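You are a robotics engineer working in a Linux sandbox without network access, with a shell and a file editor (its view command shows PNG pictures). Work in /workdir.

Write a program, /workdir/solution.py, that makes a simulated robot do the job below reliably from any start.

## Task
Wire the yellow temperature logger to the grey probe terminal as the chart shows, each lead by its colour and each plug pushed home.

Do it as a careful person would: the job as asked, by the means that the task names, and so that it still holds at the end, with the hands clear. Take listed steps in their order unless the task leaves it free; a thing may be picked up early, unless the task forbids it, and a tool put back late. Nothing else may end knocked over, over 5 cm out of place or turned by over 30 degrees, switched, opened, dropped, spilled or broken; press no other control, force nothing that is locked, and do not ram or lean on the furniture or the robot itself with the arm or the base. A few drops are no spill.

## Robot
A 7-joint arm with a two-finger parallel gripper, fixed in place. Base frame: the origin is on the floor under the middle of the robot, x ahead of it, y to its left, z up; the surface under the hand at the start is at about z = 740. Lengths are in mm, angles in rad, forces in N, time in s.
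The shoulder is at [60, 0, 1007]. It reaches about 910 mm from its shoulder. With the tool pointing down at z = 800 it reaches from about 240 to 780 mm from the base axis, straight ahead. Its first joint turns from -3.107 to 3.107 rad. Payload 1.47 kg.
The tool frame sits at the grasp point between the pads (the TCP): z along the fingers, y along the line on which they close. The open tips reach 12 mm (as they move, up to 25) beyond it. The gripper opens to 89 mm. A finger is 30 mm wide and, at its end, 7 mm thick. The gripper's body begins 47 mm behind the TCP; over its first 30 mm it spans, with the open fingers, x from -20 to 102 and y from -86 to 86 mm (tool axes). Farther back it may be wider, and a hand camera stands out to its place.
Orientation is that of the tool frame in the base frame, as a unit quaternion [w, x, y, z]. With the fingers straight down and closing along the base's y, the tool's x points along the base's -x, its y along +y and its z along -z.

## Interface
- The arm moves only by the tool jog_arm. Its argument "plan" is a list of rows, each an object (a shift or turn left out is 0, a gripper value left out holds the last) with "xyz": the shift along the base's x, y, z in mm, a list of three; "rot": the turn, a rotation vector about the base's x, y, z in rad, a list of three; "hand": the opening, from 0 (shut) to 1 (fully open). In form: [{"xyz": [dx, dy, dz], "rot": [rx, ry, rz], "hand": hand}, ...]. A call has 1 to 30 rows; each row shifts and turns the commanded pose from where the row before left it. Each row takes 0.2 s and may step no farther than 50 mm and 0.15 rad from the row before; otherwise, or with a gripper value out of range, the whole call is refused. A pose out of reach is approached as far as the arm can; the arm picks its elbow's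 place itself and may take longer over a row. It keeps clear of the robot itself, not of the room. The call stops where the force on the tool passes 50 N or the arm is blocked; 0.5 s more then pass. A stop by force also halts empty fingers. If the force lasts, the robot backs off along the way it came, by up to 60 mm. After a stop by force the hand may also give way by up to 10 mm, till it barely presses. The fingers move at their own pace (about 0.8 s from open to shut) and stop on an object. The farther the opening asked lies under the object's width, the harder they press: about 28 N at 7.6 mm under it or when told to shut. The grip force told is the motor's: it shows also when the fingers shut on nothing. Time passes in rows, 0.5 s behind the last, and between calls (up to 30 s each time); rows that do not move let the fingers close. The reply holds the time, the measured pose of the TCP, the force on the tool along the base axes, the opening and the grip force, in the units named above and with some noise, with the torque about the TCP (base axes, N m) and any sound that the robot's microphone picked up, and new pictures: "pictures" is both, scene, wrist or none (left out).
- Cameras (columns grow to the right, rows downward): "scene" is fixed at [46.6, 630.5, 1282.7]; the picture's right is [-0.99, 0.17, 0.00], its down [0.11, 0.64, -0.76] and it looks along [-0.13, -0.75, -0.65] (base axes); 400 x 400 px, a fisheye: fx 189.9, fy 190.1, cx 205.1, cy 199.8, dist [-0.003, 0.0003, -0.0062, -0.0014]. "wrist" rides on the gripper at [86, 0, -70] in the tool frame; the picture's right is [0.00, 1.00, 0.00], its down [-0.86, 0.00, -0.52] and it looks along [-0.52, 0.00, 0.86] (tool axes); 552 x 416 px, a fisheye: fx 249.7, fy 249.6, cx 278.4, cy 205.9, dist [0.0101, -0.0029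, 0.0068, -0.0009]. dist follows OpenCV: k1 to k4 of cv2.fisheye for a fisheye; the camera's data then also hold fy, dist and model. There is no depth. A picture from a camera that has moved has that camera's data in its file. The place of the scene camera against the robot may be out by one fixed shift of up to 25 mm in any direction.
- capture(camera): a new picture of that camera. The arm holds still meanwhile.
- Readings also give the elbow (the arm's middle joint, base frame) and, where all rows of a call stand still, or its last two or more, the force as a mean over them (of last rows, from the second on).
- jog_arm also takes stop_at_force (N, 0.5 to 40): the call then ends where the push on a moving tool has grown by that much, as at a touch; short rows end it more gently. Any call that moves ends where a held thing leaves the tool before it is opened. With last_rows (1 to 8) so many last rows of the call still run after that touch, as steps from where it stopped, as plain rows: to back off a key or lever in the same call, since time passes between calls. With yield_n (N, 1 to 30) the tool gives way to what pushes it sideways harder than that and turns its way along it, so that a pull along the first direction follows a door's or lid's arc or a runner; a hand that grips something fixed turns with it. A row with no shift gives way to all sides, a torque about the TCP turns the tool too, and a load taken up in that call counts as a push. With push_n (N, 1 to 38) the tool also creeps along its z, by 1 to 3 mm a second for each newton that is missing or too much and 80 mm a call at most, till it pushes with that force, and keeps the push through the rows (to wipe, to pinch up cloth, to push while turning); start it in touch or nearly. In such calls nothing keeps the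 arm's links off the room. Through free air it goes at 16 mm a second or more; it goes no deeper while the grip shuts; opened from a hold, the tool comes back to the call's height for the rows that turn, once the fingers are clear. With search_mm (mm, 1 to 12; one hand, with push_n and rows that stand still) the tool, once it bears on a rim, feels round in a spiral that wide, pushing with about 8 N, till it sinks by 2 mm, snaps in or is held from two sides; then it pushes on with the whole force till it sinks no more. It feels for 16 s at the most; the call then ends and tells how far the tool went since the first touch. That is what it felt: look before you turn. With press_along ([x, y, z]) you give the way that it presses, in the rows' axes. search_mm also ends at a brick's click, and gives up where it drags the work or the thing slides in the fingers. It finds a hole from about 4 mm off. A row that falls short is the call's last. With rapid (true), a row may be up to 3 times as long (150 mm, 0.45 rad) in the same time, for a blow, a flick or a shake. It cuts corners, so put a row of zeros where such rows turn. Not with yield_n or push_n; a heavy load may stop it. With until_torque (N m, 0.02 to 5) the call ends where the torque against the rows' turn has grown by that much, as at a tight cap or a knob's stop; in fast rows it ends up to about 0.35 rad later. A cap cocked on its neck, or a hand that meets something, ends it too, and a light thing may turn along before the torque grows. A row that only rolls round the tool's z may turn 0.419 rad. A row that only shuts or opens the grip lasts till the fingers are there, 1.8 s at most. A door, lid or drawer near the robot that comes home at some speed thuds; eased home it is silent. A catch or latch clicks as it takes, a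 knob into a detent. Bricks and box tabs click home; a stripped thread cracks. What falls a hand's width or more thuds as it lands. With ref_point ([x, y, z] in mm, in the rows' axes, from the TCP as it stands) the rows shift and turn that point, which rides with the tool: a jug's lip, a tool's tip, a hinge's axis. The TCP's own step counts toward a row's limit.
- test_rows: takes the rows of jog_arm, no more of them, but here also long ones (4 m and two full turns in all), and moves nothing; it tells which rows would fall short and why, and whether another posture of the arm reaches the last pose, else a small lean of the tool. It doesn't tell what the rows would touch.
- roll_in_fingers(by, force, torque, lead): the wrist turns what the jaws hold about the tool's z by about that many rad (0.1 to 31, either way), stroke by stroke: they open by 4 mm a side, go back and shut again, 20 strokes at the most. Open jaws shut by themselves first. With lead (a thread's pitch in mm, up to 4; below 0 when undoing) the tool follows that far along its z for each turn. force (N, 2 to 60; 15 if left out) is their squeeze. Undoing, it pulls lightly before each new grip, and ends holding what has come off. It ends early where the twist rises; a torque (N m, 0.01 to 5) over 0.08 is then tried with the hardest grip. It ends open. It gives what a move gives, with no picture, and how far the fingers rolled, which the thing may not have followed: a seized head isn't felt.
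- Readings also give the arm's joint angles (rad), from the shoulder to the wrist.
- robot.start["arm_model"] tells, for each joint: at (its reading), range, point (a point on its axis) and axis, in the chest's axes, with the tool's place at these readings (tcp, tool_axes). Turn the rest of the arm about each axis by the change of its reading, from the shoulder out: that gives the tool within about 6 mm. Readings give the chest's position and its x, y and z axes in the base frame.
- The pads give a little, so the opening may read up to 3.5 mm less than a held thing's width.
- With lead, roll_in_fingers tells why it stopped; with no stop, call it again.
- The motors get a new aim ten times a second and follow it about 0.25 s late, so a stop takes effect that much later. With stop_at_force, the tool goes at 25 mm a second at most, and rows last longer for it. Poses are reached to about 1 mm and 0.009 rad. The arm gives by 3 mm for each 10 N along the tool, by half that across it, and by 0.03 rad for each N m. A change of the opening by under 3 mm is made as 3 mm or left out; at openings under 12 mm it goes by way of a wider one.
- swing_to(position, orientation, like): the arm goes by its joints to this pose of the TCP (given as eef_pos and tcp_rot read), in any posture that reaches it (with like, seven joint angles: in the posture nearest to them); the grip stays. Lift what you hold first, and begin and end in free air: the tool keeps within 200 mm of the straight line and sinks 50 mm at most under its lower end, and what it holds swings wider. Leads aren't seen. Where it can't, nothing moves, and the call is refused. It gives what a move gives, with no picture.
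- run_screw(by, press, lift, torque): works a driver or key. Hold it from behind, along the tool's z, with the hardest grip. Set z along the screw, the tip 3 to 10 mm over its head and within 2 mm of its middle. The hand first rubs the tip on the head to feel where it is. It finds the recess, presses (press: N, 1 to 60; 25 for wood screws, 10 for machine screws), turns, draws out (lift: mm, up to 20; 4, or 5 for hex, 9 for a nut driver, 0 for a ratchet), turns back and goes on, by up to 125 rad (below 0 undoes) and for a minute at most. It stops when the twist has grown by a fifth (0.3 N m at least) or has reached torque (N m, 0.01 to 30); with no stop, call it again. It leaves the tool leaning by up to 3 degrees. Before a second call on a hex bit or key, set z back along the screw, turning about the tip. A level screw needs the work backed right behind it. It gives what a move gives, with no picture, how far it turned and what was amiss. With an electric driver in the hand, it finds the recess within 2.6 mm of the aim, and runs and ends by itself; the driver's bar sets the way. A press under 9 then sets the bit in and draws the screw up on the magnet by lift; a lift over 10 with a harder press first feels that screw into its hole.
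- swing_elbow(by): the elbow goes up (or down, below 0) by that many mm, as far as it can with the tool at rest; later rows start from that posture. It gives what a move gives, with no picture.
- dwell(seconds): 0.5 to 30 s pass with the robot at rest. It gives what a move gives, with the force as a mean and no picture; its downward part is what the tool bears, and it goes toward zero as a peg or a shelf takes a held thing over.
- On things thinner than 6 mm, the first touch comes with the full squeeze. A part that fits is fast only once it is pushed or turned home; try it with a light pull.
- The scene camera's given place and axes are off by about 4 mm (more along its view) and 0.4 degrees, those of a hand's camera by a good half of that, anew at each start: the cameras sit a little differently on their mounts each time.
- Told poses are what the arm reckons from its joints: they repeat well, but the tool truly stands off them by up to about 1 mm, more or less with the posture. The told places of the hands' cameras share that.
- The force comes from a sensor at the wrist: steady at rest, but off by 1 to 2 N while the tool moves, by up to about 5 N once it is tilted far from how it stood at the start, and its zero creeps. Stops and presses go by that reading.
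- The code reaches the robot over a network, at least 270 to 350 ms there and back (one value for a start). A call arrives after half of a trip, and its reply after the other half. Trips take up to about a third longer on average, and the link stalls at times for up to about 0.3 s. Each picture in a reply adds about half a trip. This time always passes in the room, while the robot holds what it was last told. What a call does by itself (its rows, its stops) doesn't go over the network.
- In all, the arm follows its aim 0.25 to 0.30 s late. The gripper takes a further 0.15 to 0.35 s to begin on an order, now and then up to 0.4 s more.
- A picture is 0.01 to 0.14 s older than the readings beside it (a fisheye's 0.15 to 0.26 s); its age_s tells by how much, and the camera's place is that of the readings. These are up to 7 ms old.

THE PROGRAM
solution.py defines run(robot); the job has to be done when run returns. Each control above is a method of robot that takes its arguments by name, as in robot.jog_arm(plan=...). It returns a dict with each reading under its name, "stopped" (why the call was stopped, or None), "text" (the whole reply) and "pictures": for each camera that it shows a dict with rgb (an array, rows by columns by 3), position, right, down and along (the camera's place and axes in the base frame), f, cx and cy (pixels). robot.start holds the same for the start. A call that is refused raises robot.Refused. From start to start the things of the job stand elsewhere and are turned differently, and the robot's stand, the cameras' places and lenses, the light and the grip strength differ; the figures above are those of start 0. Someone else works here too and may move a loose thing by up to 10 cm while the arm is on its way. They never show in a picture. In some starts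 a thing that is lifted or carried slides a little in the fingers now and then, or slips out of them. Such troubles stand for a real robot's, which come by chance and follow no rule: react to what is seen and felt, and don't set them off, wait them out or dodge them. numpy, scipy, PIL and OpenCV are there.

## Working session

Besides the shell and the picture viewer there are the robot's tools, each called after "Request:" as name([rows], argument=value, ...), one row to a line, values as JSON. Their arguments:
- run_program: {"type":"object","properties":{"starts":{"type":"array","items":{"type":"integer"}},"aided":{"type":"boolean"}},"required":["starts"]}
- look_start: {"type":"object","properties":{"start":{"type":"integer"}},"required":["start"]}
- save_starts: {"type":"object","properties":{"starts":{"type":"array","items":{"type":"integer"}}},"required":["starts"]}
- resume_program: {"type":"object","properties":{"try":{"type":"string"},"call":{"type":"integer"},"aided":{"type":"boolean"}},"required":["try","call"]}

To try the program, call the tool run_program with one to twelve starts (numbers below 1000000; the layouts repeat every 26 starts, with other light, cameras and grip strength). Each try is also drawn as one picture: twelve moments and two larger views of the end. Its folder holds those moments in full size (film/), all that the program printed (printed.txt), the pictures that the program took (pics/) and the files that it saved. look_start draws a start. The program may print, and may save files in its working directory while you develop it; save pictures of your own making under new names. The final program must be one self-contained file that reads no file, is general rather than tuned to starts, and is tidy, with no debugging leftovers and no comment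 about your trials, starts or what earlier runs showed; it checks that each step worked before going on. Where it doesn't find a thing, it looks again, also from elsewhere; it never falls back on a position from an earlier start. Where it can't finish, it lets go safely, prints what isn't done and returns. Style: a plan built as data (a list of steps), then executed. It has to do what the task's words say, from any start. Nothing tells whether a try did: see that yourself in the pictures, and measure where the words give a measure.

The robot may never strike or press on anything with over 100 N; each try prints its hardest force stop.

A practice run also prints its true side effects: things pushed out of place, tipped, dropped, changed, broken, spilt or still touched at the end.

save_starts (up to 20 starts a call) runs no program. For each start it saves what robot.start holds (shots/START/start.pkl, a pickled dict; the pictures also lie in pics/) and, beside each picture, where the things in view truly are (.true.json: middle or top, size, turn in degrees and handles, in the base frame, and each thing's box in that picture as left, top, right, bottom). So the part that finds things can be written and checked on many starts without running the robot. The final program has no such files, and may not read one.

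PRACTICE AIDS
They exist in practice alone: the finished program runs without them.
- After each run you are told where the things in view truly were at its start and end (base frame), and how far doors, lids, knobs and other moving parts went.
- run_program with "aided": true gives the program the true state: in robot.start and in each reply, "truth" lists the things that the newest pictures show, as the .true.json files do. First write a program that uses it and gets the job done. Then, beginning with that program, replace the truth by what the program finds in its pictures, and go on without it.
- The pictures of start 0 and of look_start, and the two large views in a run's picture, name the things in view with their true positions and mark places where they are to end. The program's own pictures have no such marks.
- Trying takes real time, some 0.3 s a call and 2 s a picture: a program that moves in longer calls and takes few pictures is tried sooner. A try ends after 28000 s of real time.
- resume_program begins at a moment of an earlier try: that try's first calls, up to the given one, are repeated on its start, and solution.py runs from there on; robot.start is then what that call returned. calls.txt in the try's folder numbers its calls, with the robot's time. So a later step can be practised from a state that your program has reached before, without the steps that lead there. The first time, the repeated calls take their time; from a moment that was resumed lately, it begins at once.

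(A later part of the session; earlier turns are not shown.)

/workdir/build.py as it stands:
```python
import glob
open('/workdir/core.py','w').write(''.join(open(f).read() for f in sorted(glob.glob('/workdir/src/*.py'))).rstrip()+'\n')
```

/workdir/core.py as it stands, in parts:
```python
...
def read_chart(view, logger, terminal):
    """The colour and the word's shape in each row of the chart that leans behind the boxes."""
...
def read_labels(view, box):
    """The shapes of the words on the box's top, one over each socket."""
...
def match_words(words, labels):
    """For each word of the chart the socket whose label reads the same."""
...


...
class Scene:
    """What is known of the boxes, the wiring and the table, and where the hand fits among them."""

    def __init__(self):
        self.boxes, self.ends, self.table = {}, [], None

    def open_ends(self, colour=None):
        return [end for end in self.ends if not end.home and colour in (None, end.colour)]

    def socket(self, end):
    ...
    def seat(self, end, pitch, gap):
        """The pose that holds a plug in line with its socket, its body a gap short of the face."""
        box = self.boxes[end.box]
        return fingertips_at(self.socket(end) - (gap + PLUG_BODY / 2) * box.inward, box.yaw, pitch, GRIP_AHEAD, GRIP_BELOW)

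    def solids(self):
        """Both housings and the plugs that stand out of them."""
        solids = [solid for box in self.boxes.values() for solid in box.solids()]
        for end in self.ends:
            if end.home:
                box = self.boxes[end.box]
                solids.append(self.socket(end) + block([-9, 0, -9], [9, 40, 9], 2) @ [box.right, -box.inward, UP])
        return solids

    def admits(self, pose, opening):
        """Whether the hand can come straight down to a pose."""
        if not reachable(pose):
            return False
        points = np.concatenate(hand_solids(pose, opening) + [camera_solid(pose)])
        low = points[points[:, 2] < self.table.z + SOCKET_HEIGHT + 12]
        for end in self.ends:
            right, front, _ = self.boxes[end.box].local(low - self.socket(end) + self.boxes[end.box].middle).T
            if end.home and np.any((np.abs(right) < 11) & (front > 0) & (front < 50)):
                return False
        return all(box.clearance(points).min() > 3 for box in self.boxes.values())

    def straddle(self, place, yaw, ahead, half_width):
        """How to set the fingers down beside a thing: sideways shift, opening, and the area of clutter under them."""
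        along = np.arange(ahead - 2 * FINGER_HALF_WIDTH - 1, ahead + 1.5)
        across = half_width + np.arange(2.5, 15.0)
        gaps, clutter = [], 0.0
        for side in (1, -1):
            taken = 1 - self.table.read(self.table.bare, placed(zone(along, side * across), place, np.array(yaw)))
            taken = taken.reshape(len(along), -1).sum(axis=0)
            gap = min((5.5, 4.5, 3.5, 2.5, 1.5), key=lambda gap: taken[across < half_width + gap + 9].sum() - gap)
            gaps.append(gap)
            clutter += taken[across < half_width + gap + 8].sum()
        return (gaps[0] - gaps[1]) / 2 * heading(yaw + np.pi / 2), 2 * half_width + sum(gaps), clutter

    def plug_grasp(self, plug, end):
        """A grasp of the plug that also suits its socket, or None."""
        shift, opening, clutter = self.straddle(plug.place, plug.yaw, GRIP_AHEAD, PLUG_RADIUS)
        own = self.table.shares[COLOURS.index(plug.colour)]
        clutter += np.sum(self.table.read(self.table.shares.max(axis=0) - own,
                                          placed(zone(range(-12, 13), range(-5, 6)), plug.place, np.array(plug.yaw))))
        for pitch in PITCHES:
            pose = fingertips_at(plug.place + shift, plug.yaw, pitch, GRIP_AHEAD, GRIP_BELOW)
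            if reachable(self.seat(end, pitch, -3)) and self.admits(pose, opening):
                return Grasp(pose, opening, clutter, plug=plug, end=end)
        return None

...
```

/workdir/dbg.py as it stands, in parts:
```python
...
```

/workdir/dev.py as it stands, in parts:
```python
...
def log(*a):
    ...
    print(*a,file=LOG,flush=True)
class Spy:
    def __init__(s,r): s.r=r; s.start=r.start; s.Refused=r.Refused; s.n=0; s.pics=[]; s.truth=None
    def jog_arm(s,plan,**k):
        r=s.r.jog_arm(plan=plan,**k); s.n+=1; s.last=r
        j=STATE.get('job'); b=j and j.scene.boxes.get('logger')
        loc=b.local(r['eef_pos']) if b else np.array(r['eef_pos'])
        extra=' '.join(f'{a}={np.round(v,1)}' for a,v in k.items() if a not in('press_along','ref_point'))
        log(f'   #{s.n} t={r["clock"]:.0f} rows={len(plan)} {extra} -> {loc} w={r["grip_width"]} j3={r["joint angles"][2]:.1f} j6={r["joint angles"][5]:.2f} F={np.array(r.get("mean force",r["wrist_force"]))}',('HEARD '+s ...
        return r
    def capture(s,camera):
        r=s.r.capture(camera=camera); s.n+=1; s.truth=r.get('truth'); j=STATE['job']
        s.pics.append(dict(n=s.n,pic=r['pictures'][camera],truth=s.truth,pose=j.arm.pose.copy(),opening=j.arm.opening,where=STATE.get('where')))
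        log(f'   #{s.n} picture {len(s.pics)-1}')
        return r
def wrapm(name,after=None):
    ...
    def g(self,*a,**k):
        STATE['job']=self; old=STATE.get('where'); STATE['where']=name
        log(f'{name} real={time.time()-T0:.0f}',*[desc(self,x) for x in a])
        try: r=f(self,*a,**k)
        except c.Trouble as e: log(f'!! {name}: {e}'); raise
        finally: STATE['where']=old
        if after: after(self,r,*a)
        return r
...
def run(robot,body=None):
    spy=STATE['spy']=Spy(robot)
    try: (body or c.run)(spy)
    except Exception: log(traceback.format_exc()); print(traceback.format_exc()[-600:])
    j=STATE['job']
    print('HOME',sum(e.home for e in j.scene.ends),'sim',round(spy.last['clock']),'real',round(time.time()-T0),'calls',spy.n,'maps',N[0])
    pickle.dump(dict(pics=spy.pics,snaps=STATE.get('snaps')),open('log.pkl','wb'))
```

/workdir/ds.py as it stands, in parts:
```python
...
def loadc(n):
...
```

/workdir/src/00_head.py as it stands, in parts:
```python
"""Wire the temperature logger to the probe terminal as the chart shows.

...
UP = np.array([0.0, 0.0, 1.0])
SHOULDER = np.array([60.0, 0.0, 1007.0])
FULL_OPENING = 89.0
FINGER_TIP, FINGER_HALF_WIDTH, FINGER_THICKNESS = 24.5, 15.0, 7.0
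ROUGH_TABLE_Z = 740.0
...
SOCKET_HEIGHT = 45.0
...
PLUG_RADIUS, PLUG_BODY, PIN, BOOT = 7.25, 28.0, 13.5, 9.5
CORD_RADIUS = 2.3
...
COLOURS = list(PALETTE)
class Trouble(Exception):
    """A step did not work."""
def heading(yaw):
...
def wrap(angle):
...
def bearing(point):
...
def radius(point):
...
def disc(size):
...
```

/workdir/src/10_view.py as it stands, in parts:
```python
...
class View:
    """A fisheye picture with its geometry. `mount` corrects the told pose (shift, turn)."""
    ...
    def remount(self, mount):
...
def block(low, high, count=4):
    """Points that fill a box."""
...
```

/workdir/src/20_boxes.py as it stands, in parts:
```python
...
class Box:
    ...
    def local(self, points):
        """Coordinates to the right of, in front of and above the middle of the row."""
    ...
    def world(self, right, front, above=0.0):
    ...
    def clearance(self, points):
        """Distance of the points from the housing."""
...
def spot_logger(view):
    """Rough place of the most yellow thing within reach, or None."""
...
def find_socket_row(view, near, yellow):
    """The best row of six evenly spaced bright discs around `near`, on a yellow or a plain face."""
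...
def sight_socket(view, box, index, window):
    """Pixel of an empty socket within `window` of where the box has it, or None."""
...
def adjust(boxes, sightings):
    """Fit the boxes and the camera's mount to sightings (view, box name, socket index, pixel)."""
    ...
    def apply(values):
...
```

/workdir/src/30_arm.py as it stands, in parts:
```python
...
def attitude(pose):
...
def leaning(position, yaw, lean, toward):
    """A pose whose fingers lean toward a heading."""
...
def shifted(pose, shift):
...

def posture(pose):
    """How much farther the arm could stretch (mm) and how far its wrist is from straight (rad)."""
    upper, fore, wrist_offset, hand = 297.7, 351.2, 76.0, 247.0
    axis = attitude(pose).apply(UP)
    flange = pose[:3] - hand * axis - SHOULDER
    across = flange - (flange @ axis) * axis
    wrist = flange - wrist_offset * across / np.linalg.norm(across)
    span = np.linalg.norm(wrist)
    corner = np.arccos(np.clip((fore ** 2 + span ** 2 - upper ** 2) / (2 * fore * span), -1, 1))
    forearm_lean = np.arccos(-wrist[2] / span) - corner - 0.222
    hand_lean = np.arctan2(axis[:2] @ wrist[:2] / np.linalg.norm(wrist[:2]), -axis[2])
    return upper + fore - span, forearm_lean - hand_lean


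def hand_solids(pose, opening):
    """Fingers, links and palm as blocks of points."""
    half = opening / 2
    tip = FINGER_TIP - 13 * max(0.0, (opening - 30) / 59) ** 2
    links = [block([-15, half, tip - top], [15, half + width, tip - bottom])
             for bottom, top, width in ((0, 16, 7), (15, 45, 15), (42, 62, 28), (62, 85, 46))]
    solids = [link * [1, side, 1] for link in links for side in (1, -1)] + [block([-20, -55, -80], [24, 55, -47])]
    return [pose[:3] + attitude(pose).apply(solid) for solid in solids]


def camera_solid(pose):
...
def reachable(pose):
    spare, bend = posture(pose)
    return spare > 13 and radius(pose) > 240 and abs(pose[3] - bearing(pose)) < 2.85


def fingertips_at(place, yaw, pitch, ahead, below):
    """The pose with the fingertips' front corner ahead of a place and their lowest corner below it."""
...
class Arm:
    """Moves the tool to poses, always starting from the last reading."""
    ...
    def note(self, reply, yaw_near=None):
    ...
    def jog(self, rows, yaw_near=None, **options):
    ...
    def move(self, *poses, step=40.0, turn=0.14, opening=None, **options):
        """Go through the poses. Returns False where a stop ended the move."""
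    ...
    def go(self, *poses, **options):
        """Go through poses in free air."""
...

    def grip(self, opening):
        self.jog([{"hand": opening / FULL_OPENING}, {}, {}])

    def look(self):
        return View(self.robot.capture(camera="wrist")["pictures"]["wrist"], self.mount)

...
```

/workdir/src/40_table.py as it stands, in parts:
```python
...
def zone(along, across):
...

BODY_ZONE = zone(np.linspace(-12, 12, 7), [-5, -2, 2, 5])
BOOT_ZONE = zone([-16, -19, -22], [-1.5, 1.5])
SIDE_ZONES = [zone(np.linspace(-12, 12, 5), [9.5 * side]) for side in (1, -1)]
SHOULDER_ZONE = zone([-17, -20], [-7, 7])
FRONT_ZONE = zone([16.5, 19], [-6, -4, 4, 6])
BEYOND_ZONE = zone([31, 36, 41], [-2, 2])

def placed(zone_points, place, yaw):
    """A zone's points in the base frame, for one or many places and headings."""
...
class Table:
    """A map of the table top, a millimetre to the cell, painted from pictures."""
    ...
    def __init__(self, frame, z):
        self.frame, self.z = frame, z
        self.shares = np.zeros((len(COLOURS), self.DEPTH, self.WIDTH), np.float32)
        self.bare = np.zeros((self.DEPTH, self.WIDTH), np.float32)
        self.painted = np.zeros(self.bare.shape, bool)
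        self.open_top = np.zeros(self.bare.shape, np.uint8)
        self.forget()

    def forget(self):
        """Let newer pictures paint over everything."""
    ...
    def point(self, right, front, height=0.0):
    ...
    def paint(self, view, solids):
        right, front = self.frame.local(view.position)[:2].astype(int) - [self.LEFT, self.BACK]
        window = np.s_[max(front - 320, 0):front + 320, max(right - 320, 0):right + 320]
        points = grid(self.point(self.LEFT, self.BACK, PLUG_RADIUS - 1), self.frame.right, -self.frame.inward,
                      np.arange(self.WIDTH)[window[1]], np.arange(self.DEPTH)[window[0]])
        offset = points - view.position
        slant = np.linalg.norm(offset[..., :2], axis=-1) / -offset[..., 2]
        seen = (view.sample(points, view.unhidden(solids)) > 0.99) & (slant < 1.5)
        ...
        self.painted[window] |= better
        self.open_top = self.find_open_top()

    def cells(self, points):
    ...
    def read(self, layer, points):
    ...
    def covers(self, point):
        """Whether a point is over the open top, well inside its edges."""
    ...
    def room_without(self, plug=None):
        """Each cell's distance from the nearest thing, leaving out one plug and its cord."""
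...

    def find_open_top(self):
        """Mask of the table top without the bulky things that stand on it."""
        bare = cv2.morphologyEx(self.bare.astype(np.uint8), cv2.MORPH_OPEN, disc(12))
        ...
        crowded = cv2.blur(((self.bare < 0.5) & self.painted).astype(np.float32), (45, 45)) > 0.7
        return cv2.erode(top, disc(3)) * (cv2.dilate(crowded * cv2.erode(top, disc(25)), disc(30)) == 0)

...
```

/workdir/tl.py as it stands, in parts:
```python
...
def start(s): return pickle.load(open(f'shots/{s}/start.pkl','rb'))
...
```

View /workdir/v/a.png

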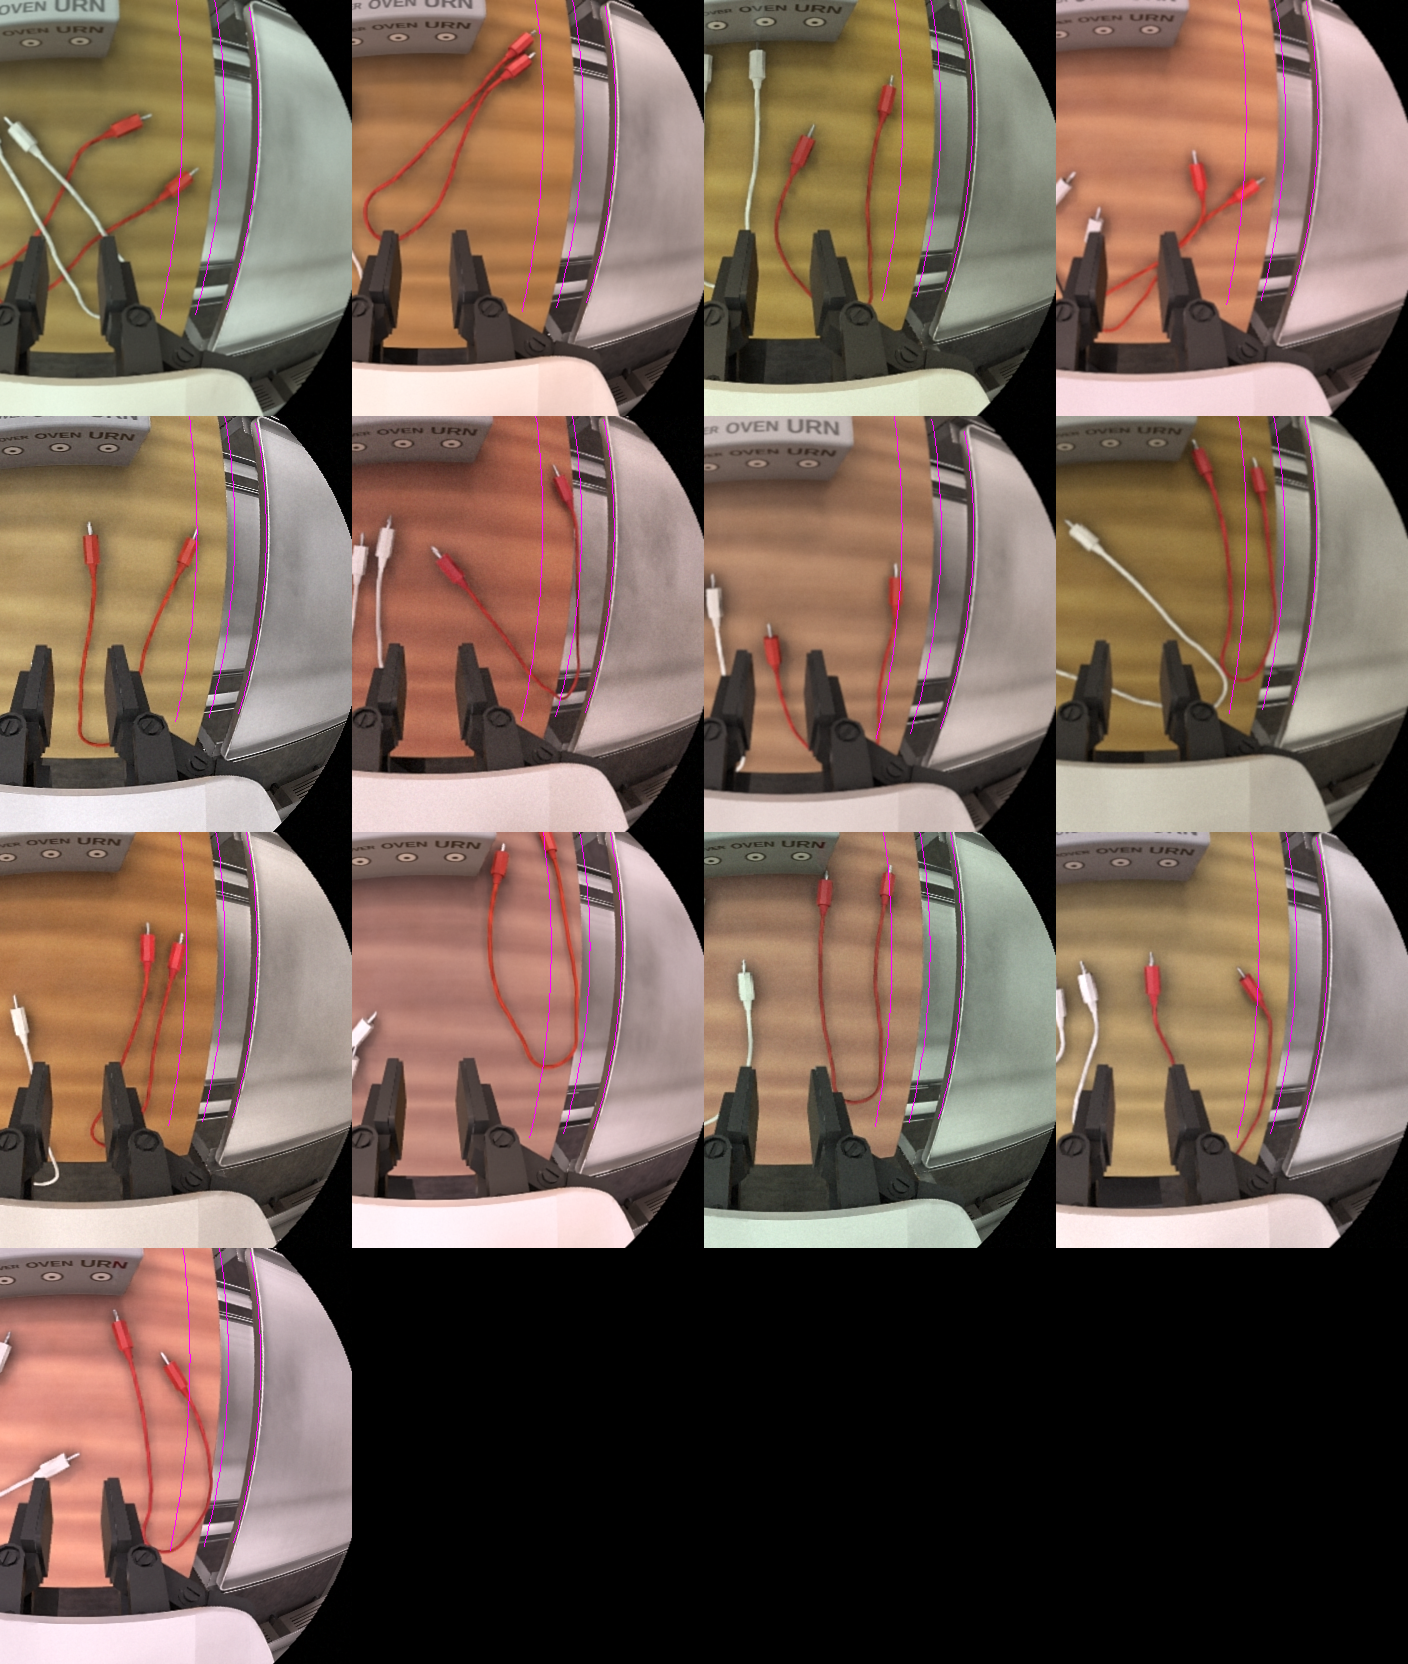

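```bash
cd /workdir && cp -r src src_old1 && python3 - <<'EOF'
import re
def sub(f,a,b):
    s=open(f).read(); assert s.count(a)==1,(f,a,s.count(a)); open(f,'w').write(s.replace(a,b))
sub('src/00_head.py','FINGER_TIP, FINGER_HALF_WIDTH, FINGER_THICKNESS = 24.5, 15.0, 7.0','FINGER_TIP, FINGER_HALF_WIDTH = 25.2, 15.0')
f='src/30_arm.py'
s=open(f).read()
a=s.index('def posture'); b=s.index('def hand_solids')
s=s[:a]+'''def spare_reach(pose):
    """How much farther the arm could stretch."""
    upper_arm, forearm, wrist_offset, hand = 297.7, 351.2, 76.0, 247.0
    axis = attitude(pose).apply(UP)
    flange = pose[:3] - hand * axis - SHOULDER
    across = flange - (flange @ axis) * axis
    return upper_arm + forearm - np.linalg.norm(flange - wrist_offset * across / np.linalg.norm(across))


'''+s[b:]
s=s.replace('''    spare, bend = posture(pose)
    return spare > 13 and''','''    return spare_reach(pose) > 13 and''')
a=s.index('    def grip(self')
s=s[:a]+'''    def swing(self, pose):
        """Go to a pose in free air by the joints, ending with the elbow up."""
        upright = [bearing(pose), 0.1, 0.0, 2.0, 0.0, 0.8, bearing(pose) - pose[3]]
        try:
            self.note(self.robot.swing_to(position=pose[:3].tolist(), like=upright,
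                                          orientation=np.roll(attitude(pose).as_quat(), 1).tolist()), pose[3])
        except self.robot.Refused:
            self.go(pose)
        if self.reply["stopped"]:
            raise Trouble(f"the arm did not get to {np.round(pose[:3])}: {self.reply['stopped']}")

    def grip(self, opening):
        self.jog([{"hand": opening / FULL_OPENING}, {}, {}])

    def look(self):
        return View(self.note(self.robot.capture(camera="wrist"))["pictures"]["wrist"], self.mount)

    def push(self, direction, distance, force):
        """Go straight on until the push has grown to a force. Returns whether it did."""
        rows = min(int(np.ceil(distance)), 30)
        return bool(self.jog([{"xyz": (direction * distance / rows).tolist()}] * rows, stop_at_force=force)["stopped"])

'''
s=s.replace('''        return View(self.note(self.robot.capture(camera="wrist"))["pictures"]''','''        return View(self.robot.capture(camera="wrist")["pictures"]''')
open(f,'w').write(s)
f='src/40_table.py'
sub(f,'''BODY_ZONE = zone(np.linspace(-12, 12, 7), [-5, -2, 2, 5])
BOOT_ZONE = zone([-16, -19, -22], [-1.5, 1.5])
SIDE_ZONES = [zone(np.linspace(-12, 12, 5), [9.5 * side]) for side in (1, -1)]
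SHOULDER_ZONE = zone([-17, -20], [-7, 7])
FRONT_ZONE = zone([16.5, 19], [-6, -4, 4, 6])
BEYOND_ZONE = zone([31, 36, 41], [-2, 2])''','''BODY_ZONE = zone(np.linspace(-11, 13, 7), [-5, -2, 2, 5])
BOOT_ZONE = zone([-15, -18, -21], [-1.5, 1.5])
SIDE_ZONES = [zone(np.linspace(-11, 13, 5), [9.5 * side]) for side in (1, -1)]
SHOULDER_ZONE = zone([-16, -19], [-7, 7])
FRONT_ZONE = zone([17.5, 20], [-6, -4, 4, 6])
BEYOND_ZONE = zone([32, 37, 42], [-2, 2])''')
EOF
cat > src/50_grasp.py <<'EOF'
# ---------------------------------------------------------------- planning grasps

PITCHES = (0.0, 0.2, 0.38, 0.5)
GRIP_AHEAD, GRIP_BELOW = PLUG_BODY / 2 - 3, PLUG_RADIUS - 1.3
WORK_MARGIN = 190.0
CORD_REACH = 330.0
LITTLE_CLUTTER = 15.0


@dataclass
class End:
    """One end of a lead: the socket that is to take it, whether its plug is in it, and whether that snapped home."""
    colour: str
    box: str
    index: int
    plugged: bool = False
    home: bool = False

    def __str__(self):
        return f"the {self.colour} plug in socket {self.index + 1} of the {self.box}"


@dataclass
class Grasp:
    """A grasp of a plug for one end, or of its cord to drag the plug elsewhere."""
    pose: np.ndarray
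    opening: float
    clutter: float
    plug: Plug
    cost: float = 0.0
    end: End = None
    drag_to: np.ndarray = None


class Scene:
    """What is known of the boxes, the wiring and the table, and where the hand fits among them."""

    def __init__(self):
        self.boxes, self.ends, self.table = {}, [], None

    def open_ends(self, colour=None):
        return [end for end in self.ends if not end.plugged and colour in (None, end.colour)]

    def socket(self, end):
        return self.boxes[end.box].socket(end.index)

    def seat(self, end, pitch, gap):
        """The pose that holds a plug in line with its socket, its body a gap short of the face."""
        box = self.boxes[end.box]
        return fingertips_at(self.socket(end) - (gap + PLUG_BODY / 2) * box.inward, box.yaw, pitch, GRIP_AHEAD, GRIP_BELOW)

    def solids(self):
        """Both housings and the plugs that stand out of them."""
        solids = [solid for box in self.boxes.values() for solid in box.solids()]
        for end in self.ends:
            if end.plugged:
                box = self.boxes[end.box]
                solids.append(self.socket(end) + block([-9, 0, -9], [9, 40, 9], 2) @ [box.right, -box.inward, UP])
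        return solids

    def overreach(self, points):
        """How far the points lie beyond the work area at the terminal's far end, where the table ends."""
        terminal = self.boxes["terminal"]
        return np.max((points - terminal.socket(5)) @ terminal.right) - WORK_MARGIN

    def admits(self, pose, opening):
        """Whether the hand can come straight down to a pose."""
        points = np.concatenate(hand_solids(pose, opening) + [camera_solid(pose)])
        if not reachable(pose) or self.overreach(points) > 0:
            return False
        low = points[points[:, 2] < self.table.z + SOCKET_HEIGHT + 12]
        for end in self.ends:
            right, front, _ = self.boxes[end.box].local(low - self.socket(end) + self.boxes[end.box].middle).T
            if end.plugged and np.any((np.abs(right) < 11) & (front > 0) & (front < 50)):
                return False
        return all(box.clearance(points).min() > 3 for box in self.boxes.values())

    def straddle(self, place, yaw, ahead, half_width):
        """How to set the fingers down beside a thing: sideways shift, opening, and the area of clutter under them."""
        along = np.arange(ahead - 2 * FINGER_HALF_WIDTH - 1, ahead + 1.5)
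        across = half_width + np.arange(2.5, 15.0)
        gaps, clutter = [], 0.0
        for side in (1, -1):
            taken = self.table.read(self.table.taken, placed(zone(along, side * across), place, np.array(yaw)))
            taken = taken.reshape(len(along), -1).sum(axis=0)
            gap = min((5.5, 4.5, 3.5, 2.5, 1.5), key=lambda gap: taken[across < half_width + gap + 9].sum() - gap)
            gaps.append(gap)
            clutter += taken[across < half_width + gap + 8].sum()
        return (gaps[0] - gaps[1]) / 2 * heading(yaw + np.pi / 2), 2 * half_width + sum(gaps), clutter

    def free_plugs(self, colour):
        return self.table.plugs(colour)[:len(self.open_ends(colour))]

    def patience(self, plug, plugs):
        """How long a plug can wait: least where its lead is half wired, lies on top, or under where others will hang."""
        logger = self.boxes["logger"]
        right, front, _ = logger.local(plug.place)
        under_leads = -3 * logger.pitch < right < logger.local(self.boxes["terminal"].socket(5))[0] + 20
        return ((front if under_leads else 250) + 500 * max(1.2 - plug.score, 0)
                + 10 * sum(map(self.table.buried, plugs)) - 400 * (len(self.open_ends(plug.colour)) == 1))

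    def plug_grasp(self, plug, end):
        """A grasp of the plug that also suits its socket, or None."""
        shift, opening, clutter = self.straddle(plug.place, plug.yaw, GRIP_AHEAD, PLUG_RADIUS)
        own = self.table.shares[COLOURS.index(plug.colour)]
        clutter += np.sum(self.table.read(self.table.shares.max(axis=0) - own,
                                          placed(zone(range(-12, 13), range(-5, 6)), plug.place, np.array(plug.yaw))))
        for pitch in PITCHES:
            pose = fingertips_at(plug.place + shift, plug.yaw, pitch, GRIP_AHEAD, GRIP_BELOW)
            if reachable(self.seat(end, pitch, -3)) and self.admits(pose, opening):
                return Grasp(pose, opening, clutter, plug, 4 * clutter, end)
        return None

    def grasps(self, plugs):
        """The ways to get on with the loose plugs of one colour."""
        plugs = sorted(plugs, key=lambda plug: self.boxes["logger"].local(plug.place)[0])
        grasps = []
        for plug in plugs:
            ways = [grasp for end in self.open_ends(plug.colour) if (grasp := self.plug_grasp(plug, end))]
            for grasp, twin in itertools.product(ways, plugs):
                if twin is not plug:
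                    grasp.cost += 2 * max(np.linalg.norm(twin.place - self.socket(grasp.end)) - CORD_REACH, 0)
                    grasp.cost += 200 * ((plug is plugs[0]) != (grasp.end.box == "logger"))
            if all(grasp.clutter > LITTLE_CLUTTER for grasp in ways):
                ways += self.cord_grasps(plug)
            patience = self.patience(plug, plugs)
            for grasp in ways:
                grasp.cost += patience
            grasps += ways
        return grasps

    def cord_grasps(self, plug):
        """Ways to draw a plug by its cord to a roomier place: the best one for each place to grip."""
        room = self.table.room_without(plug)
        grasps = []
        for i in range(6, min(len(plug.cord) - 3, 36), 2):
            place, chord = np.append(plug.cord[i], self.table.z), plug.cord[i - 3] - plug.cord[i + 3]
            yaw = np.arctan2(chord[1], chord[0])
            shift, opening, clutter = self.straddle(place, yaw, FINGER_HALF_WIDTH, 5.0)
            poses = [fingertips_at(place + shift, yaw, pitch, FINGER_HALF_WIDTH, 0.0) for pitch in PITCHES[:2]]
            pose = next((pose for pose in poses if self.admits(pose, opening)), None)
            if pose is None:
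                continue
            drags = []
            for turn, length in itertools.product(np.linspace(-1.2, 1.2, 7), (40, 70, 100, 140)):
                drag_to = shifted(pose, 20 * UP - length * heading(yaw + turn)) + [0, 0, 0, 0.7 * turn, 0, 0]
                trailing = plug.place.copy()
                for hand in np.linspace(place, place - length * heading(yaw + turn), 8):
                    trail = (trailing - hand) * [1, 1, 0]
                    trailing -= trail * max(1 - (5 * i + PLUG_BODY / 2) / np.linalg.norm(trail), 0)
                after = fingertips_at(trailing, np.arctan2(trail[1], trail[0]), 0.2, GRIP_AHEAD, GRIP_BELOW)
                space = self.table.read(room, placed(zone([-16, -3, 10], [0]), trailing, np.array(after[3]))).min()
                drags.append((5 * max(32 - space, 0) + 0.15 * length + 8 * abs(turn), drag_to, after))
            for cost, drag_to, after in sorted(drags, key=lambda drag: drag[0]):
                if self.table.covers(drag_to) and self.admits(drag_to, 20) and self.admits(after, 40):
                    cost += 80 + 3 * clutter + 1.5 * i + 60 * pose[4]
                    grasps.append(Grasp(pose, opening, clutter, plug, cost, drag_to=drag_to))
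                    break
        return grasps

    def resting_pose(self, grasp):
        """A pose that lays a held plug on a roomy spot between where it was and where it is to go."""
        table, yaw = self.table, self.table.frame.yaw
        spots = np.array([table.point(right, front, PLUG_RADIUS)
                          for right in range(-200, 450, 10) for front in range(120, 260, 10)])
        space = table.read(table.room_without(grasp.plug), placed(zone([-25, -3, 20], [0]), spots, np.array(yaw)))
        costs = 5 * np.maximum(35 - space.min(axis=1), 0) + 0.3 * np.linalg.norm(spots - grasp.plug.place, axis=1)
        for end in self.ends:
            if end.plugged and end.colour == grasp.plug.colour:
                costs += 3 * np.maximum(np.linalg.norm(spots - self.socket(end), axis=1) - CORD_REACH, 0)
        poses = (fingertips_at(spot, yaw, grasp.pose[4], GRIP_AHEAD, GRIP_BELOW) for spot in spots[np.argsort(costs)])
        return next((pose for pose in poses if self.admits(pose, 30)), grasp.pose)


EOF
cat > src/60_job.py <<'EOF'
# ---------------------------------------------------------------- the job

LOOK_HEIGHT, CARRY_HEIGHT = 135.0, 75.0

# Places to look at, to the right of and in front of the logger's middle.
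SURVEY = [(-190, 60), (0, 95), (190, 95), (390, 90)]
WIDER_SURVEY = [(-200, -30), (-150, 220), (100, 220), (350, 220), (470, 20)]


class Job:
    """The steps of the plan. Each raises Trouble unless it has seen or felt that it worked."""

    def __init__(self, robot):
        self.arm = Arm(robot)
        self.scene = Scene()
        self.views = []
        self.side = np.sign(self.arm.pose[3] - bearing(self.arm.pose))
        self.start_view = View(robot.start["pictures"]["wrist"])
        self.setbacks = []

    # ------------------------------------------------------------ looking

    def look_back(self, position, lean, toward):
        """A picture with the camera on the robot's side of the hand, which looks outward."""
        around = np.clip(self.side * (toward - bearing(position)) + np.pi, 2.0, 2.45)
        self.arm.go(leaning(position, bearing(position) + self.side * around, lean, toward))
        self.views.append(self.arm.look())
        return self.views[-1]

    def look_down(self, place, yaw):
        """A picture from over a place on the table, painted into the map."""
        arm, scene = self.arm, self.scene
        yaw = bearing(place) + np.clip(wrap(yaw - bearing(place)), -2.6, 2.6)
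        poses = []
        for pitch in (np.clip((radius(place) - 340) / 400, 0.0, 0.3), 0.0, 0.5):
            position = np.append(place[:2], scene.table.z + LOOK_HEIGHT) - (55 + 65 * pitch) * heading(yaw)
            pose = np.array([*position, yaw, pitch, 0.0])
            too_far = scene.overreach(np.concatenate(hand_solids(pose, FULL_OPENING))) + 25
            poses.append(shifted(pose, -max(too_far, 0) * scene.boxes["terminal"].right))
        arm.swing(next(filter(reachable, poses), poses[0]))
        if arm.opening < FULL_OPENING - 3:
            arm.grip(FULL_OPENING)
        view = arm.look()
        scene.table.paint(view, hand_solids(arm.pose, arm.opening) + scene.solids())
        return view

    def survey(self, spots):
        table = self.scene.table
        places = [table.point(*spot) for spot in spots]
        if np.linalg.norm(places[0] - self.arm.pose[:3]) > np.linalg.norm(places[-1] - self.arm.pose[:3]):
            places.reverse()
        return [self.look_down(place, table.frame.yaw) for place in places]

    def fit_boxes(self):
        """Place the sockets and the camera's mount by all pictures so far."""
        boxes = self.scene.boxes
        for window in (14, 5, 3):
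            sightings = [(view, name, index, sight_socket(view, boxes[name], index, window))
                         for view in self.views for name in boxes for index in range(6)]
            sightings = [sighting for sighting in sightings if sighting[3] is not None]
            if len({sighting[1:3] for sighting in sightings}) < 12:
                raise Trouble("not all twelve sockets were seen")
            mount, error = adjust(boxes, sightings)
            for view in self.views:
                view.remount(mount)
        if error > 0.6:
            raise Trouble("the pictures disagree about the sockets")
        self.arm.mount = mount

    # ------------------------------------------------------------ steps

    def find_logger(self, attempt):
        near = None if attempt else spot_logger(self.start_view)
        for turn in (0.0, -0.7, 0.7, -1.4, 1.4):
            if near is None:
                near = spot_logger(self.look_back(SHOULDER + 380 * heading(turn) + 40 * UP, 0.1, turn))
        if near is None:
            raise Trouble("nothing yellow is in view")
        for short, z in ((230, 960), (150, 900)):
            view = self.look_back(np.append(near[:2], z) - short * heading(bearing(near)), 0.25, bearing(near))
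            near = spot_logger(view)
            if near is None:
                break
            logger = find_socket_row(view, near, yellow=True)
            if logger is not None:
                self.scene.boxes["logger"] = logger
                return
        raise Trouble("the logger's sockets were not found")

    def find_terminal(self, attempt):
        boxes = self.scene.boxes
        logger, front, above = boxes["logger"], 70 + 25 * attempt, 115 + 10 * attempt
        self.views = self.views[-1:]
        self.look_back(logger.world(0, front, above), 0.35, logger.yaw)
        view = self.look_back(logger.world(270, front, above), 0.35, logger.yaw)
        terminal = find_socket_row(view, logger.world(300, 0), yellow=False)
        if terminal is None:
            raise Trouble("the terminal's sockets were not found")
        boxes["terminal"] = terminal
        self.fit_boxes()

    def read_wiring(self, attempt):
        logger, terminal = self.scene.boxes["logger"], self.scene.boxes["terminal"]
        clearing = logger.world(120, 190, 200)
        if attempt:
            self.arm.go(np.array([*clearing, self.arm.pose[3], 0, 0]))
        view = self.look_back(logger.world((200, 130, 250)[attempt % 3], 10, 285), 0.55, logger.yaw)
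        self.arm.go(np.array([*clearing, self.arm.pose[3], 0, 0]))
        self.arm.swing(np.array([*clearing, logger.yaw, 0, 0]))
        colours, words, _ = read_chart(view, logger, terminal)
        self.arm.swing(np.array([*terminal.world(-15 * attempt, 60, 95), terminal.yaw, 0.3, 0]))
        sockets, likeness = match_words(words, read_labels(self.arm.look(), terminal))
        if np.any(likeness.argmax(axis=1) != sockets) or likeness[range(6), sockets].min() < 0.45:
            raise Trouble("the chart's words do not match the terminal's labels")
        self.scene.ends = [End(colour, box, int(index)) for channel, (colour, socket) in enumerate(zip(colours, sockets))
                           for box, index in (("logger", channel), ("terminal", socket))]

    def map_table(self, attempt):
        logger = self.scene.boxes["logger"]
        self.scene.table = table = Table(logger, logger.middle[2] - SOCKET_HEIGHT)
        self.views += self.survey(SURVEY)
        self.fit_boxes()
        room = table.room_without()
        spots = [table.point(right, front) for right in range(-100, 400, 10) for front in range(130, 260, 10)]
        spot = spots[np.argmax(table.read(room, np.array(spots)))]
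        pose = fingertips_at(spot, logger.yaw, 0.0, FINGER_HALF_WIDTH, 0.0)
        self.arm.go(shifted(pose, 90 * UP), opening=2 * PLUG_RADIUS)
        self.arm.go(shifted(pose, 12 * UP), step=20)
        touched = not self.arm.move(shifted(pose, -8 * UP), step=0.8, stop_at_force=2.5)
        height = self.arm.pose[2] - FINGER_TIP
        self.rise()
        if not touched or abs(height - table.z) > 7:
            raise Trouble("the table was not felt where it should be")
        table.z = height
        table.forget()

    def wire_one_end(self, attempt):
        """Put one more plug into its socket, first drawing plugs clear by their cords where need be."""
        for _ in range(6):
            grasp = self.choose_grasp()
            try:
                if grasp.end is None:
                    self.tug(grasp)
                    continue
                self.pick(grasp)
                self.carry(grasp)
                self.insert(grasp)
                return
            except Trouble:
                self.setbacks.append(grasp.pose)
                self.set_down(grasp)
                raise
            finally:
                self.rise()
                self.scene.table.forget()
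        raise Trouble("no plug came free")

    def inspect(self, attempt):
        for box in self.scene.boxes.values():
            for right in (-60, 60):
                self.look_down(box.world(right, 60), box.yaw)

    # ------------------------------------------------------------ choosing

    def choose_grasp(self):
        """The best grasp, confirmed by a picture from straight above it."""
        scene = self.scene
        colours = sorted({end.colour for end in scene.open_ends()})
        plugs = {}
        for spots in (SURVEY, WIDER_SURVEY):
            if sum(map(len, plugs.values())) < len(scene.open_ends()):
                self.survey(spots)
                plugs = {colour: scene.free_plugs(colour) for colour in colours}
        grasps = {colour: scene.grasps(found) for colour, found in plugs.items()}
        looked = []
        for _ in range(10):
            grasp = min(itertools.chain(*grasps.values()), key=self.price, default=None)
            if grasp is None:
                raise Trouble("no loose plug is in reach")
            if any(np.linalg.norm((grasp.pose - pose)[:2]) < 30 and colour == grasp.plug.colour for pose, colour in looked):
                return grasp
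            colour = grasp.plug.colour
            looked.append((grasp.pose, colour))
            self.look_down(grasp.pose[:3] + 4 * heading(grasp.pose[3]), grasp.pose[3])
            grasps[colour] = scene.grasps(scene.free_plugs(colour))
        raise Trouble("no plug stands up to a closer look")

    def price(self, grasp):
        """A grasp's cost, raised for each time that one like it has failed."""
        return grasp.cost + 150 * sum(np.linalg.norm((grasp.pose - pose)[:2]) < 12 for pose in self.setbacks)

    # ------------------------------------------------------------ handling

    def rise(self):
        height = self.scene.table.z + LOOK_HEIGHT - self.arm.pose[2]
        if height > 5:
            self.arm.move(shifted(self.arm.pose, min(height, 25) * UP), shifted(self.arm.pose, height * UP), step=25)

    def lower_onto(self, grasp, beyond, leeway):
        """Set the open fingers down at a grasp; they may meet something up to `leeway` above it."""
        arm = self.arm
        arm.go(np.array([*grasp.pose[:2], arm.pose[2], *grasp.pose[3:]]), opening=grasp.opening)
        arm.go(shifted(grasp.pose, 55 * UP), step=20)
        if not arm.move(shifted(grasp.pose, 7 * UP), step=4, stop_at_force=4):
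            raise Trouble("the fingers came down on something")
        if not arm.move(shifted(grasp.pose, -beyond * UP), step=1, stop_at_force=2.5):
            if arm.pose[2] > grasp.pose[2] + leeway:
                raise Trouble("the fingers came down on a cord")
            arm.move(shifted(arm.pose, 0.6 * UP))

    def pick(self, grasp):
        self.lower_onto(grasp, 0.0, 2.5)
        self.arm.grip(0.0)
        if abs(self.arm.opening - 2 * PLUG_RADIUS) > 2.5:
            raise Trouble(f"the fingers closed to {self.arm.opening} mm, not on a plug alone")

    def tug(self, grasp):
        arm = self.arm
        self.lower_onto(grasp, 3.0, 2.5)
        arm.grip(0.0)
        if not 1 < arm.opening < 4 * CORD_RADIUS:
            raise Trouble(f"the fingers closed to {arm.opening} mm, not on a cord")
        arm.move(shifted(arm.pose, 20 * UP), grasp.drag_to, step=5, stop_at_force=5)
        arm.grip(20.0)

    def carry(self, grasp):
        """Draw the plug out backward, lift it and bring it in front of its socket."""
        arm, logger = self.arm, self.scene.boxes["logger"]
        lifted = shifted(arm.pose, 6 * UP)
        drawn = shifted(lifted, -20 * heading(grasp.pose[3]))
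        raised = shifted(drawn, (CARRY_HEIGHT - PLUG_RADIUS - 6) * UP)
        outside = shifted(raised, -max(80 - logger.local(raised[:3])[1], 0) * logger.inward)
        staging = shifted(self.scene.seat(grasp.end, grasp.pose[4], 45), (CARRY_HEIGHT - SOCKET_HEIGHT) * UP)
        arm.go(lifted, drawn, raised, outside, staging, step=20, turn=0.12, stop_at_force=8)
        if arm.opening < 2 * PLUG_RADIUS - 2.5:
            raise Trouble("the plug slipped out")
        self.check_hold(grasp, arm.look())

    def check_hold(self, grasp, view):
        pass

    def insert(self, grasp):
        arm, scene, end = self.arm, self.scene, grasp.end
        pitch, inward = grasp.pose[4], scene.boxes[end.box].inward

        def gap():
            return (scene.seat(end, arm.pose[4], 0) - arm.pose)[:3] @ inward

        arm.sounds = ""
        arm.go(scene.seat(end, pitch, PIN + 12), step=5, stop_at_force=8)
        for offset in (0, 3, -3):
            arm.move(shifted(scene.seat(end, pitch, PIN + 5), offset * UP), step=3, stop_at_force=8)
            arm.push(inward, 25, 10)
            if gap() > PIN - 3:
                arm.jog([{}, {}], push_n=9, press_along=inward.tolist(), search_mm=5,
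                        ref_point=(scene.socket(end) - arm.pose[:3]).tolist())
                arm.push(inward, 12, 3)
            if gap() < PIN - 3:
                break
        else:
            raise Trouble("the pin did not find the socket")
        end.plugged = True
        for force in (22, 32):
            if "snap" not in arm.sounds:
                arm.push(inward, force + 8, force)
        width = arm.opening
        arm.grip(width + 8)
        if "snap" not in arm.sounds:
            self.push_from_behind(end, width)
        end.home = "snap" in arm.sounds

    def push_from_behind(self, end, width):
        """Press a started plug home with the fingers forked over its boot."""
        arm, box, socket = self.arm, self.scene.boxes[end.box], self.scene.socket(end)
        poses = [fingertips_at(socket, box.yaw, pitch, -PLUG_BODY - 13, 5 + 2 * FINGER_HALF_WIDTH * np.sin(pitch))
                 for pitch in PITCHES]
        pose = next((pose for pose in poses if reachable(shifted(pose, 18 * box.inward))), poses[-1])
        arm.go(pose, step=8, turn=0.08)
        arm.go(pose, opening=0.62 * width)
        arm.grip(0.62 * width)
        for force in (30, 40):
            if "snap" not in arm.sounds:
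                arm.push(box.inward, force + 10, force)
        arm.move(pose, step=4)
        arm.grip(width + 8)

    def set_down(self, grasp):
        """Lay a plug that has been lifted on a clear spot, and open the fingers."""
        arm = self.arm
        if grasp.end and arm.reply["grip_force"] > 10 and arm.opening > 2 and arm.pose[2] > grasp.pose[2] + 10:
            rest = self.scene.resting_pose(grasp)
            clear = shifted(arm.pose, -25 * heading(arm.pose[3]))
            above = shifted(rest, (CARRY_HEIGHT - PLUG_RADIUS) * UP)
            if not arm.move(clear, np.array([*clear[:2], above[2], *clear[3:]]), above, step=10, stop_at_force=8):
                rest = np.array([*arm.pose[:2], rest[2], *arm.pose[3:]])
            arm.move(shifted(rest, 2 * UP), step=4, stop_at_force=3)
        arm.grip(max(grasp.opening, arm.opening + 6))


def run(robot):
    job = Job(robot)
    plan = [("find the logger", job.find_logger, 3),
            ("find the probe terminal", job.find_terminal, 3),
            ("read the chart", job.read_wiring, 3),
            ("map the table", job.map_table, 2),
            *[(f"plug in end {number} of 12", job.wire_one_end, 6) for number in range(1, 13)],
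            ("inspect the wiring", job.inspect, 4)]
    for name, step, attempts in plan:
        for attempt in range(attempts):
            try:
                step(attempt)
                break
            except (Trouble, robot.Refused) as trouble:
                print(f"{name}: {trouble}")
        else:
            print(f"Not done: {name}")
            break
EOF
python3 - <<'EOF'
def sub(f,a,b):
    s=open(f).read(); assert s.count(a)==1,(f,a,s.count(a)); open(f,'w').write(s.replace(a,b))
f='/workdir/src/40_table.py'
sub(f,'''        self.open_top = np.zeros(self.bare.shape, np.uint8)
''','''        self.open_top = np.zeros(self.bare.shape, np.uint8)
        self.taken = np.zeros_like(self.bare)
''')
sub(f,'''        self.open_top = self.find_open_top()
''','''        self.outline()
''')
sub(f,'''    def find_open_top(self):
        """Mask of the table top without the bulky things that stand on it."""''','''    def outline(self):
        """Mark what is taken of the table top, and the top without the bulky things that stand on it."""''')
sub(f,'''        return cv2.erode(top, disc(3)) * (cv2''','''        self.taken = (1 - self.bare) * cv2.erode(top, disc(3))
        self.open_top = cv2.erode(top, disc(3)) * (cv2''')
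f='/workdir/dev.py'
sub(f,'''    def jog_arm(s,plan,**k):
        r=s.r.jog_arm(plan=plan,**k); s.n+=1; s.last=r
''','''    def swing_to(s,**k):
        try: return s.said(s.r.swing_to(**k),'swing',{})
        except s.Refused as e: log('   REFUSED swing',e); raise
    def jog_arm(s,plan,**k): return s.said(s.r.jog_arm(plan=plan,**k),len(plan),k)
    def said(s,r,rows,k):
        s.n+=1; s.last=r
''')
sub(f,'rows={len(plan)}','rows={rows}')
sub(f,''' j3={r["joint angles"][2]:.1f} j6={r["joint angles"][5]:.2f} ''',''' el={(np.array(r["elbow"])-c.SHOULDER)@c.heading(c.bearing(r["eef_pos"])+np.pi/2):.0f} ''')
sub(f,'''        try: r=f(self,*a,**k)
        except c.Trouble as e: log(f'!! {name}: {e}'); raise''','''        if name=='choose_grasp' and (STATE['spy'].last['clock']>MAXT or STATE.get('troubles',0)>=MAXTROUBLE): raise Abort()
        try: r=f(self,*a,**k)
        except c.Trouble as e:
            if name=='wire_one_end': STATE['troubles']=STATE.get('troubles',0)+1
            else: log(f'!! {name}: {e}')
            raise''')
sub(f,'''class Spy:''','''MAXT=1200; MAXTROUBLE=6
class Abort(BaseException): pass
class Spy:''')
sub(f,'''    except Exception: log(''','''    except Abort: print('ABORTED')
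    except Exception: log(''')
sub(f,'''print('HOME',sum(e.home for e in j.scene.ends),''','''print('HOME',sum(e.home for e in j.scene.ends),'of',sum(e.plugged for e in j.scene.ends),''')
EOF
python3 build.py; cat > solution.py <<'EOF'
import sys; sys.path.insert(0,'/workdir')
from dev import run
EOF
cat > t17.py <<'EOF'
from ds import *
import dbg,time
for n in range(104,130):
    V,T,l,t,tz=loadc(n)
    tb=c.Table(l,tz); sc=c.Scene(); sc.boxes={'logger':l,'terminal':t}; sc.table=tb
    sc.ends=[c.End(col,b,i) for ch,(col,s) in enumerate(zip(c.COLOURS,[1,0,3,4,5,2])) for b,i in (('logger',ch),('terminal',s))]
    t0=time.time()
    for v in V:
        if v.tag=='leads': tb.paint(v,c.hand_solids(v.pose,v.opening)+sc.solids())
    out=[]
    for col in c.COLOURS:
        P=sc.free_plugs(col); G=sc.grasps(P)
        for p in P:
            g=min([g for g in G if g.plug is p],key=lambda g:g.cost,default=None)
            if g is None: out.append(f'{col} NONE {l.local(p.place)[:2].round()}')
            elif g.end is None or g.clutter>15: out.append(f'{col} {"tug" if g.end is None else "dir"} cl{g.clutter:.0f} {l.local(p.place)[:2].round()}')
        if len(P)<2: out.append(f'{col} missing')
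    g=[g for g in G if g.end][0]; sc.resting_pose(g)
    print(n,'%.1fs'%(time.time()-t0),out)
EOF
python3 t17.py
```

```text
104 2.1s ['blue tug cl0 [ 86. 148.]', 'white tug cl0 [356. 152.]', 'green tug cl0 [-150.    0.]', 'red tug cl0 [376. 158.]']
105 1.7s ['green missing']
106 1.9s ['white dir cl33 [296.  58.]', 'red tug cl0 [471.   9.]', 'red tug cl0 [475. -17.]']
107 2.0s ['white tug cl20 [348. 110.]', 'white tug cl36 [328. 115.]', 'green tug cl0 [-92. 101.]', 'green tug cl0 [-114.  117.]']
108 1.9s ['white dir cl20 [259. 189.]', 'black tug cl0 [294.  83.]']
109 1.8s ['red tug cl2 [450.  -6.]']
110 1.7s []
111 1.9s ['white dir cl23 [343. 188.]', 'green tug cl0 [-257.  -47.]', 'orange tug cl0 [-14.  24.]']
112 1.9s ['white dir cl27 [242. 187.]', 'black tug cl0 [200.  56.]', 'black tug cl0 [175.  36.]']
113 1.9s ['blue tug cl0 [ 5. 72.]', 'white tug cl0 [340.  84.]', 'white tug cl0 [314. 100.]', 'green tug cl5 [-125.  111.]', 'red dir cl33 [524.  16.]']
114 1.9s ['blue dir cl22 [152. 156.]', 'blue dir cl20 [ 92. 160.]', 'white tug cl0 [286.  67.]', 'red tug cl3 [315. 191.]']
115 2.2s ['blue tug cl0 [72. 82.]', 'white tug cl0 [285. 172.]', 'red tug cl0 [336.  44.]', 'red tug cl0 [284.  40.]', 'orange tug cl0 [-17. 106.]']
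116 2.0s ['blue tug cl0 [98. 83.]', 'white tug cl0 [295. 167.]', 'orange tug cl0 [-15. 110.]']
117 2.1s ['white tug cl0 [291. 109.]', 'white tug cl0 [314. 118.]', 'green tug cl0 [ -8. 158.]', 'green tug cl0 [-59. 165.]', 'red tug cl0 [370. 165.]']
118 2.1s ['white tug cl0 [253. 199.]', 'red tug cl0 [450.  -0.]', 'black tug cl0 [119.  87.]']
119 1.7s ['green tug cl0 [-145.  -39.]', 'green missing']
120 2.2s ['blue tug cl0 [76. 84.]', 'blue tug cl0 [ 96. 120.]', 'white tug cl0 [313.  78.]', 'green tug cl0 [-102.  130.]', 'red tug cl0 [425. 224.]', 'orange tug cl0 [-48.  38.]', 'orange tug cl0 [-65.  50.]']
121 2.1s ['white tug cl0 [320. 162.]', 'green tug cl0 [-146.  -38.]', 'green tug cl0 [-220.  -50.]', 'red tug cl10 [400. 141.]']
122 1.8s ['white tug cl0 [324. 169.]']
123 2.1s ['blue tug cl0 [-102.   95.]', 'white tug cl54 [306. 155.]', 'white NONE [-354.  -60.]', 'green tug cl0 [-135.   -6.]', 'red tug cl0 [445. -13.]']
124 2.2s ['blue dir cl20 [89. 91.]', 'blue tug cl31 [136. 113.]', 'white dir cl20 [313. 142.]', 'green tug cl0 [-217.   71.]', 'black dir cl24 [136.  42.]']
125 2.1s ['blue dir cl24 [98. 47.]', 'white tug cl0 [293.  35.]', 'green tug cl0 [-250.  -40.]', 'green missing', 'orange tug cl0 [-89.  64.]', 'black dir cl16 [182. 145.]']
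126 1.9s ['green tug cl0 [-112.   67.]', 'orange tug cl0 [-61. 121.]']
127 2.0s ['white tug cl0 [304.  63.]', 'green tug cl0 [-185.  -37.]', 'green tug cl0 [-161.  -32.]']
128 2.1s ['red tug cl0 [457. -16.]', 'orange tug cl0 [-70.  59.]', 'orange tug cl0 [-42.  37.]']
129 2.1s ['blue tug cl0 [94. 43.]', 'white tug cl0 [311.  33.]', 'green tug cl0 [-214.  -34.]', 'green tug cl0 [-264.  -45.]', 'orange tug cl0 [-100.   28.]']
```

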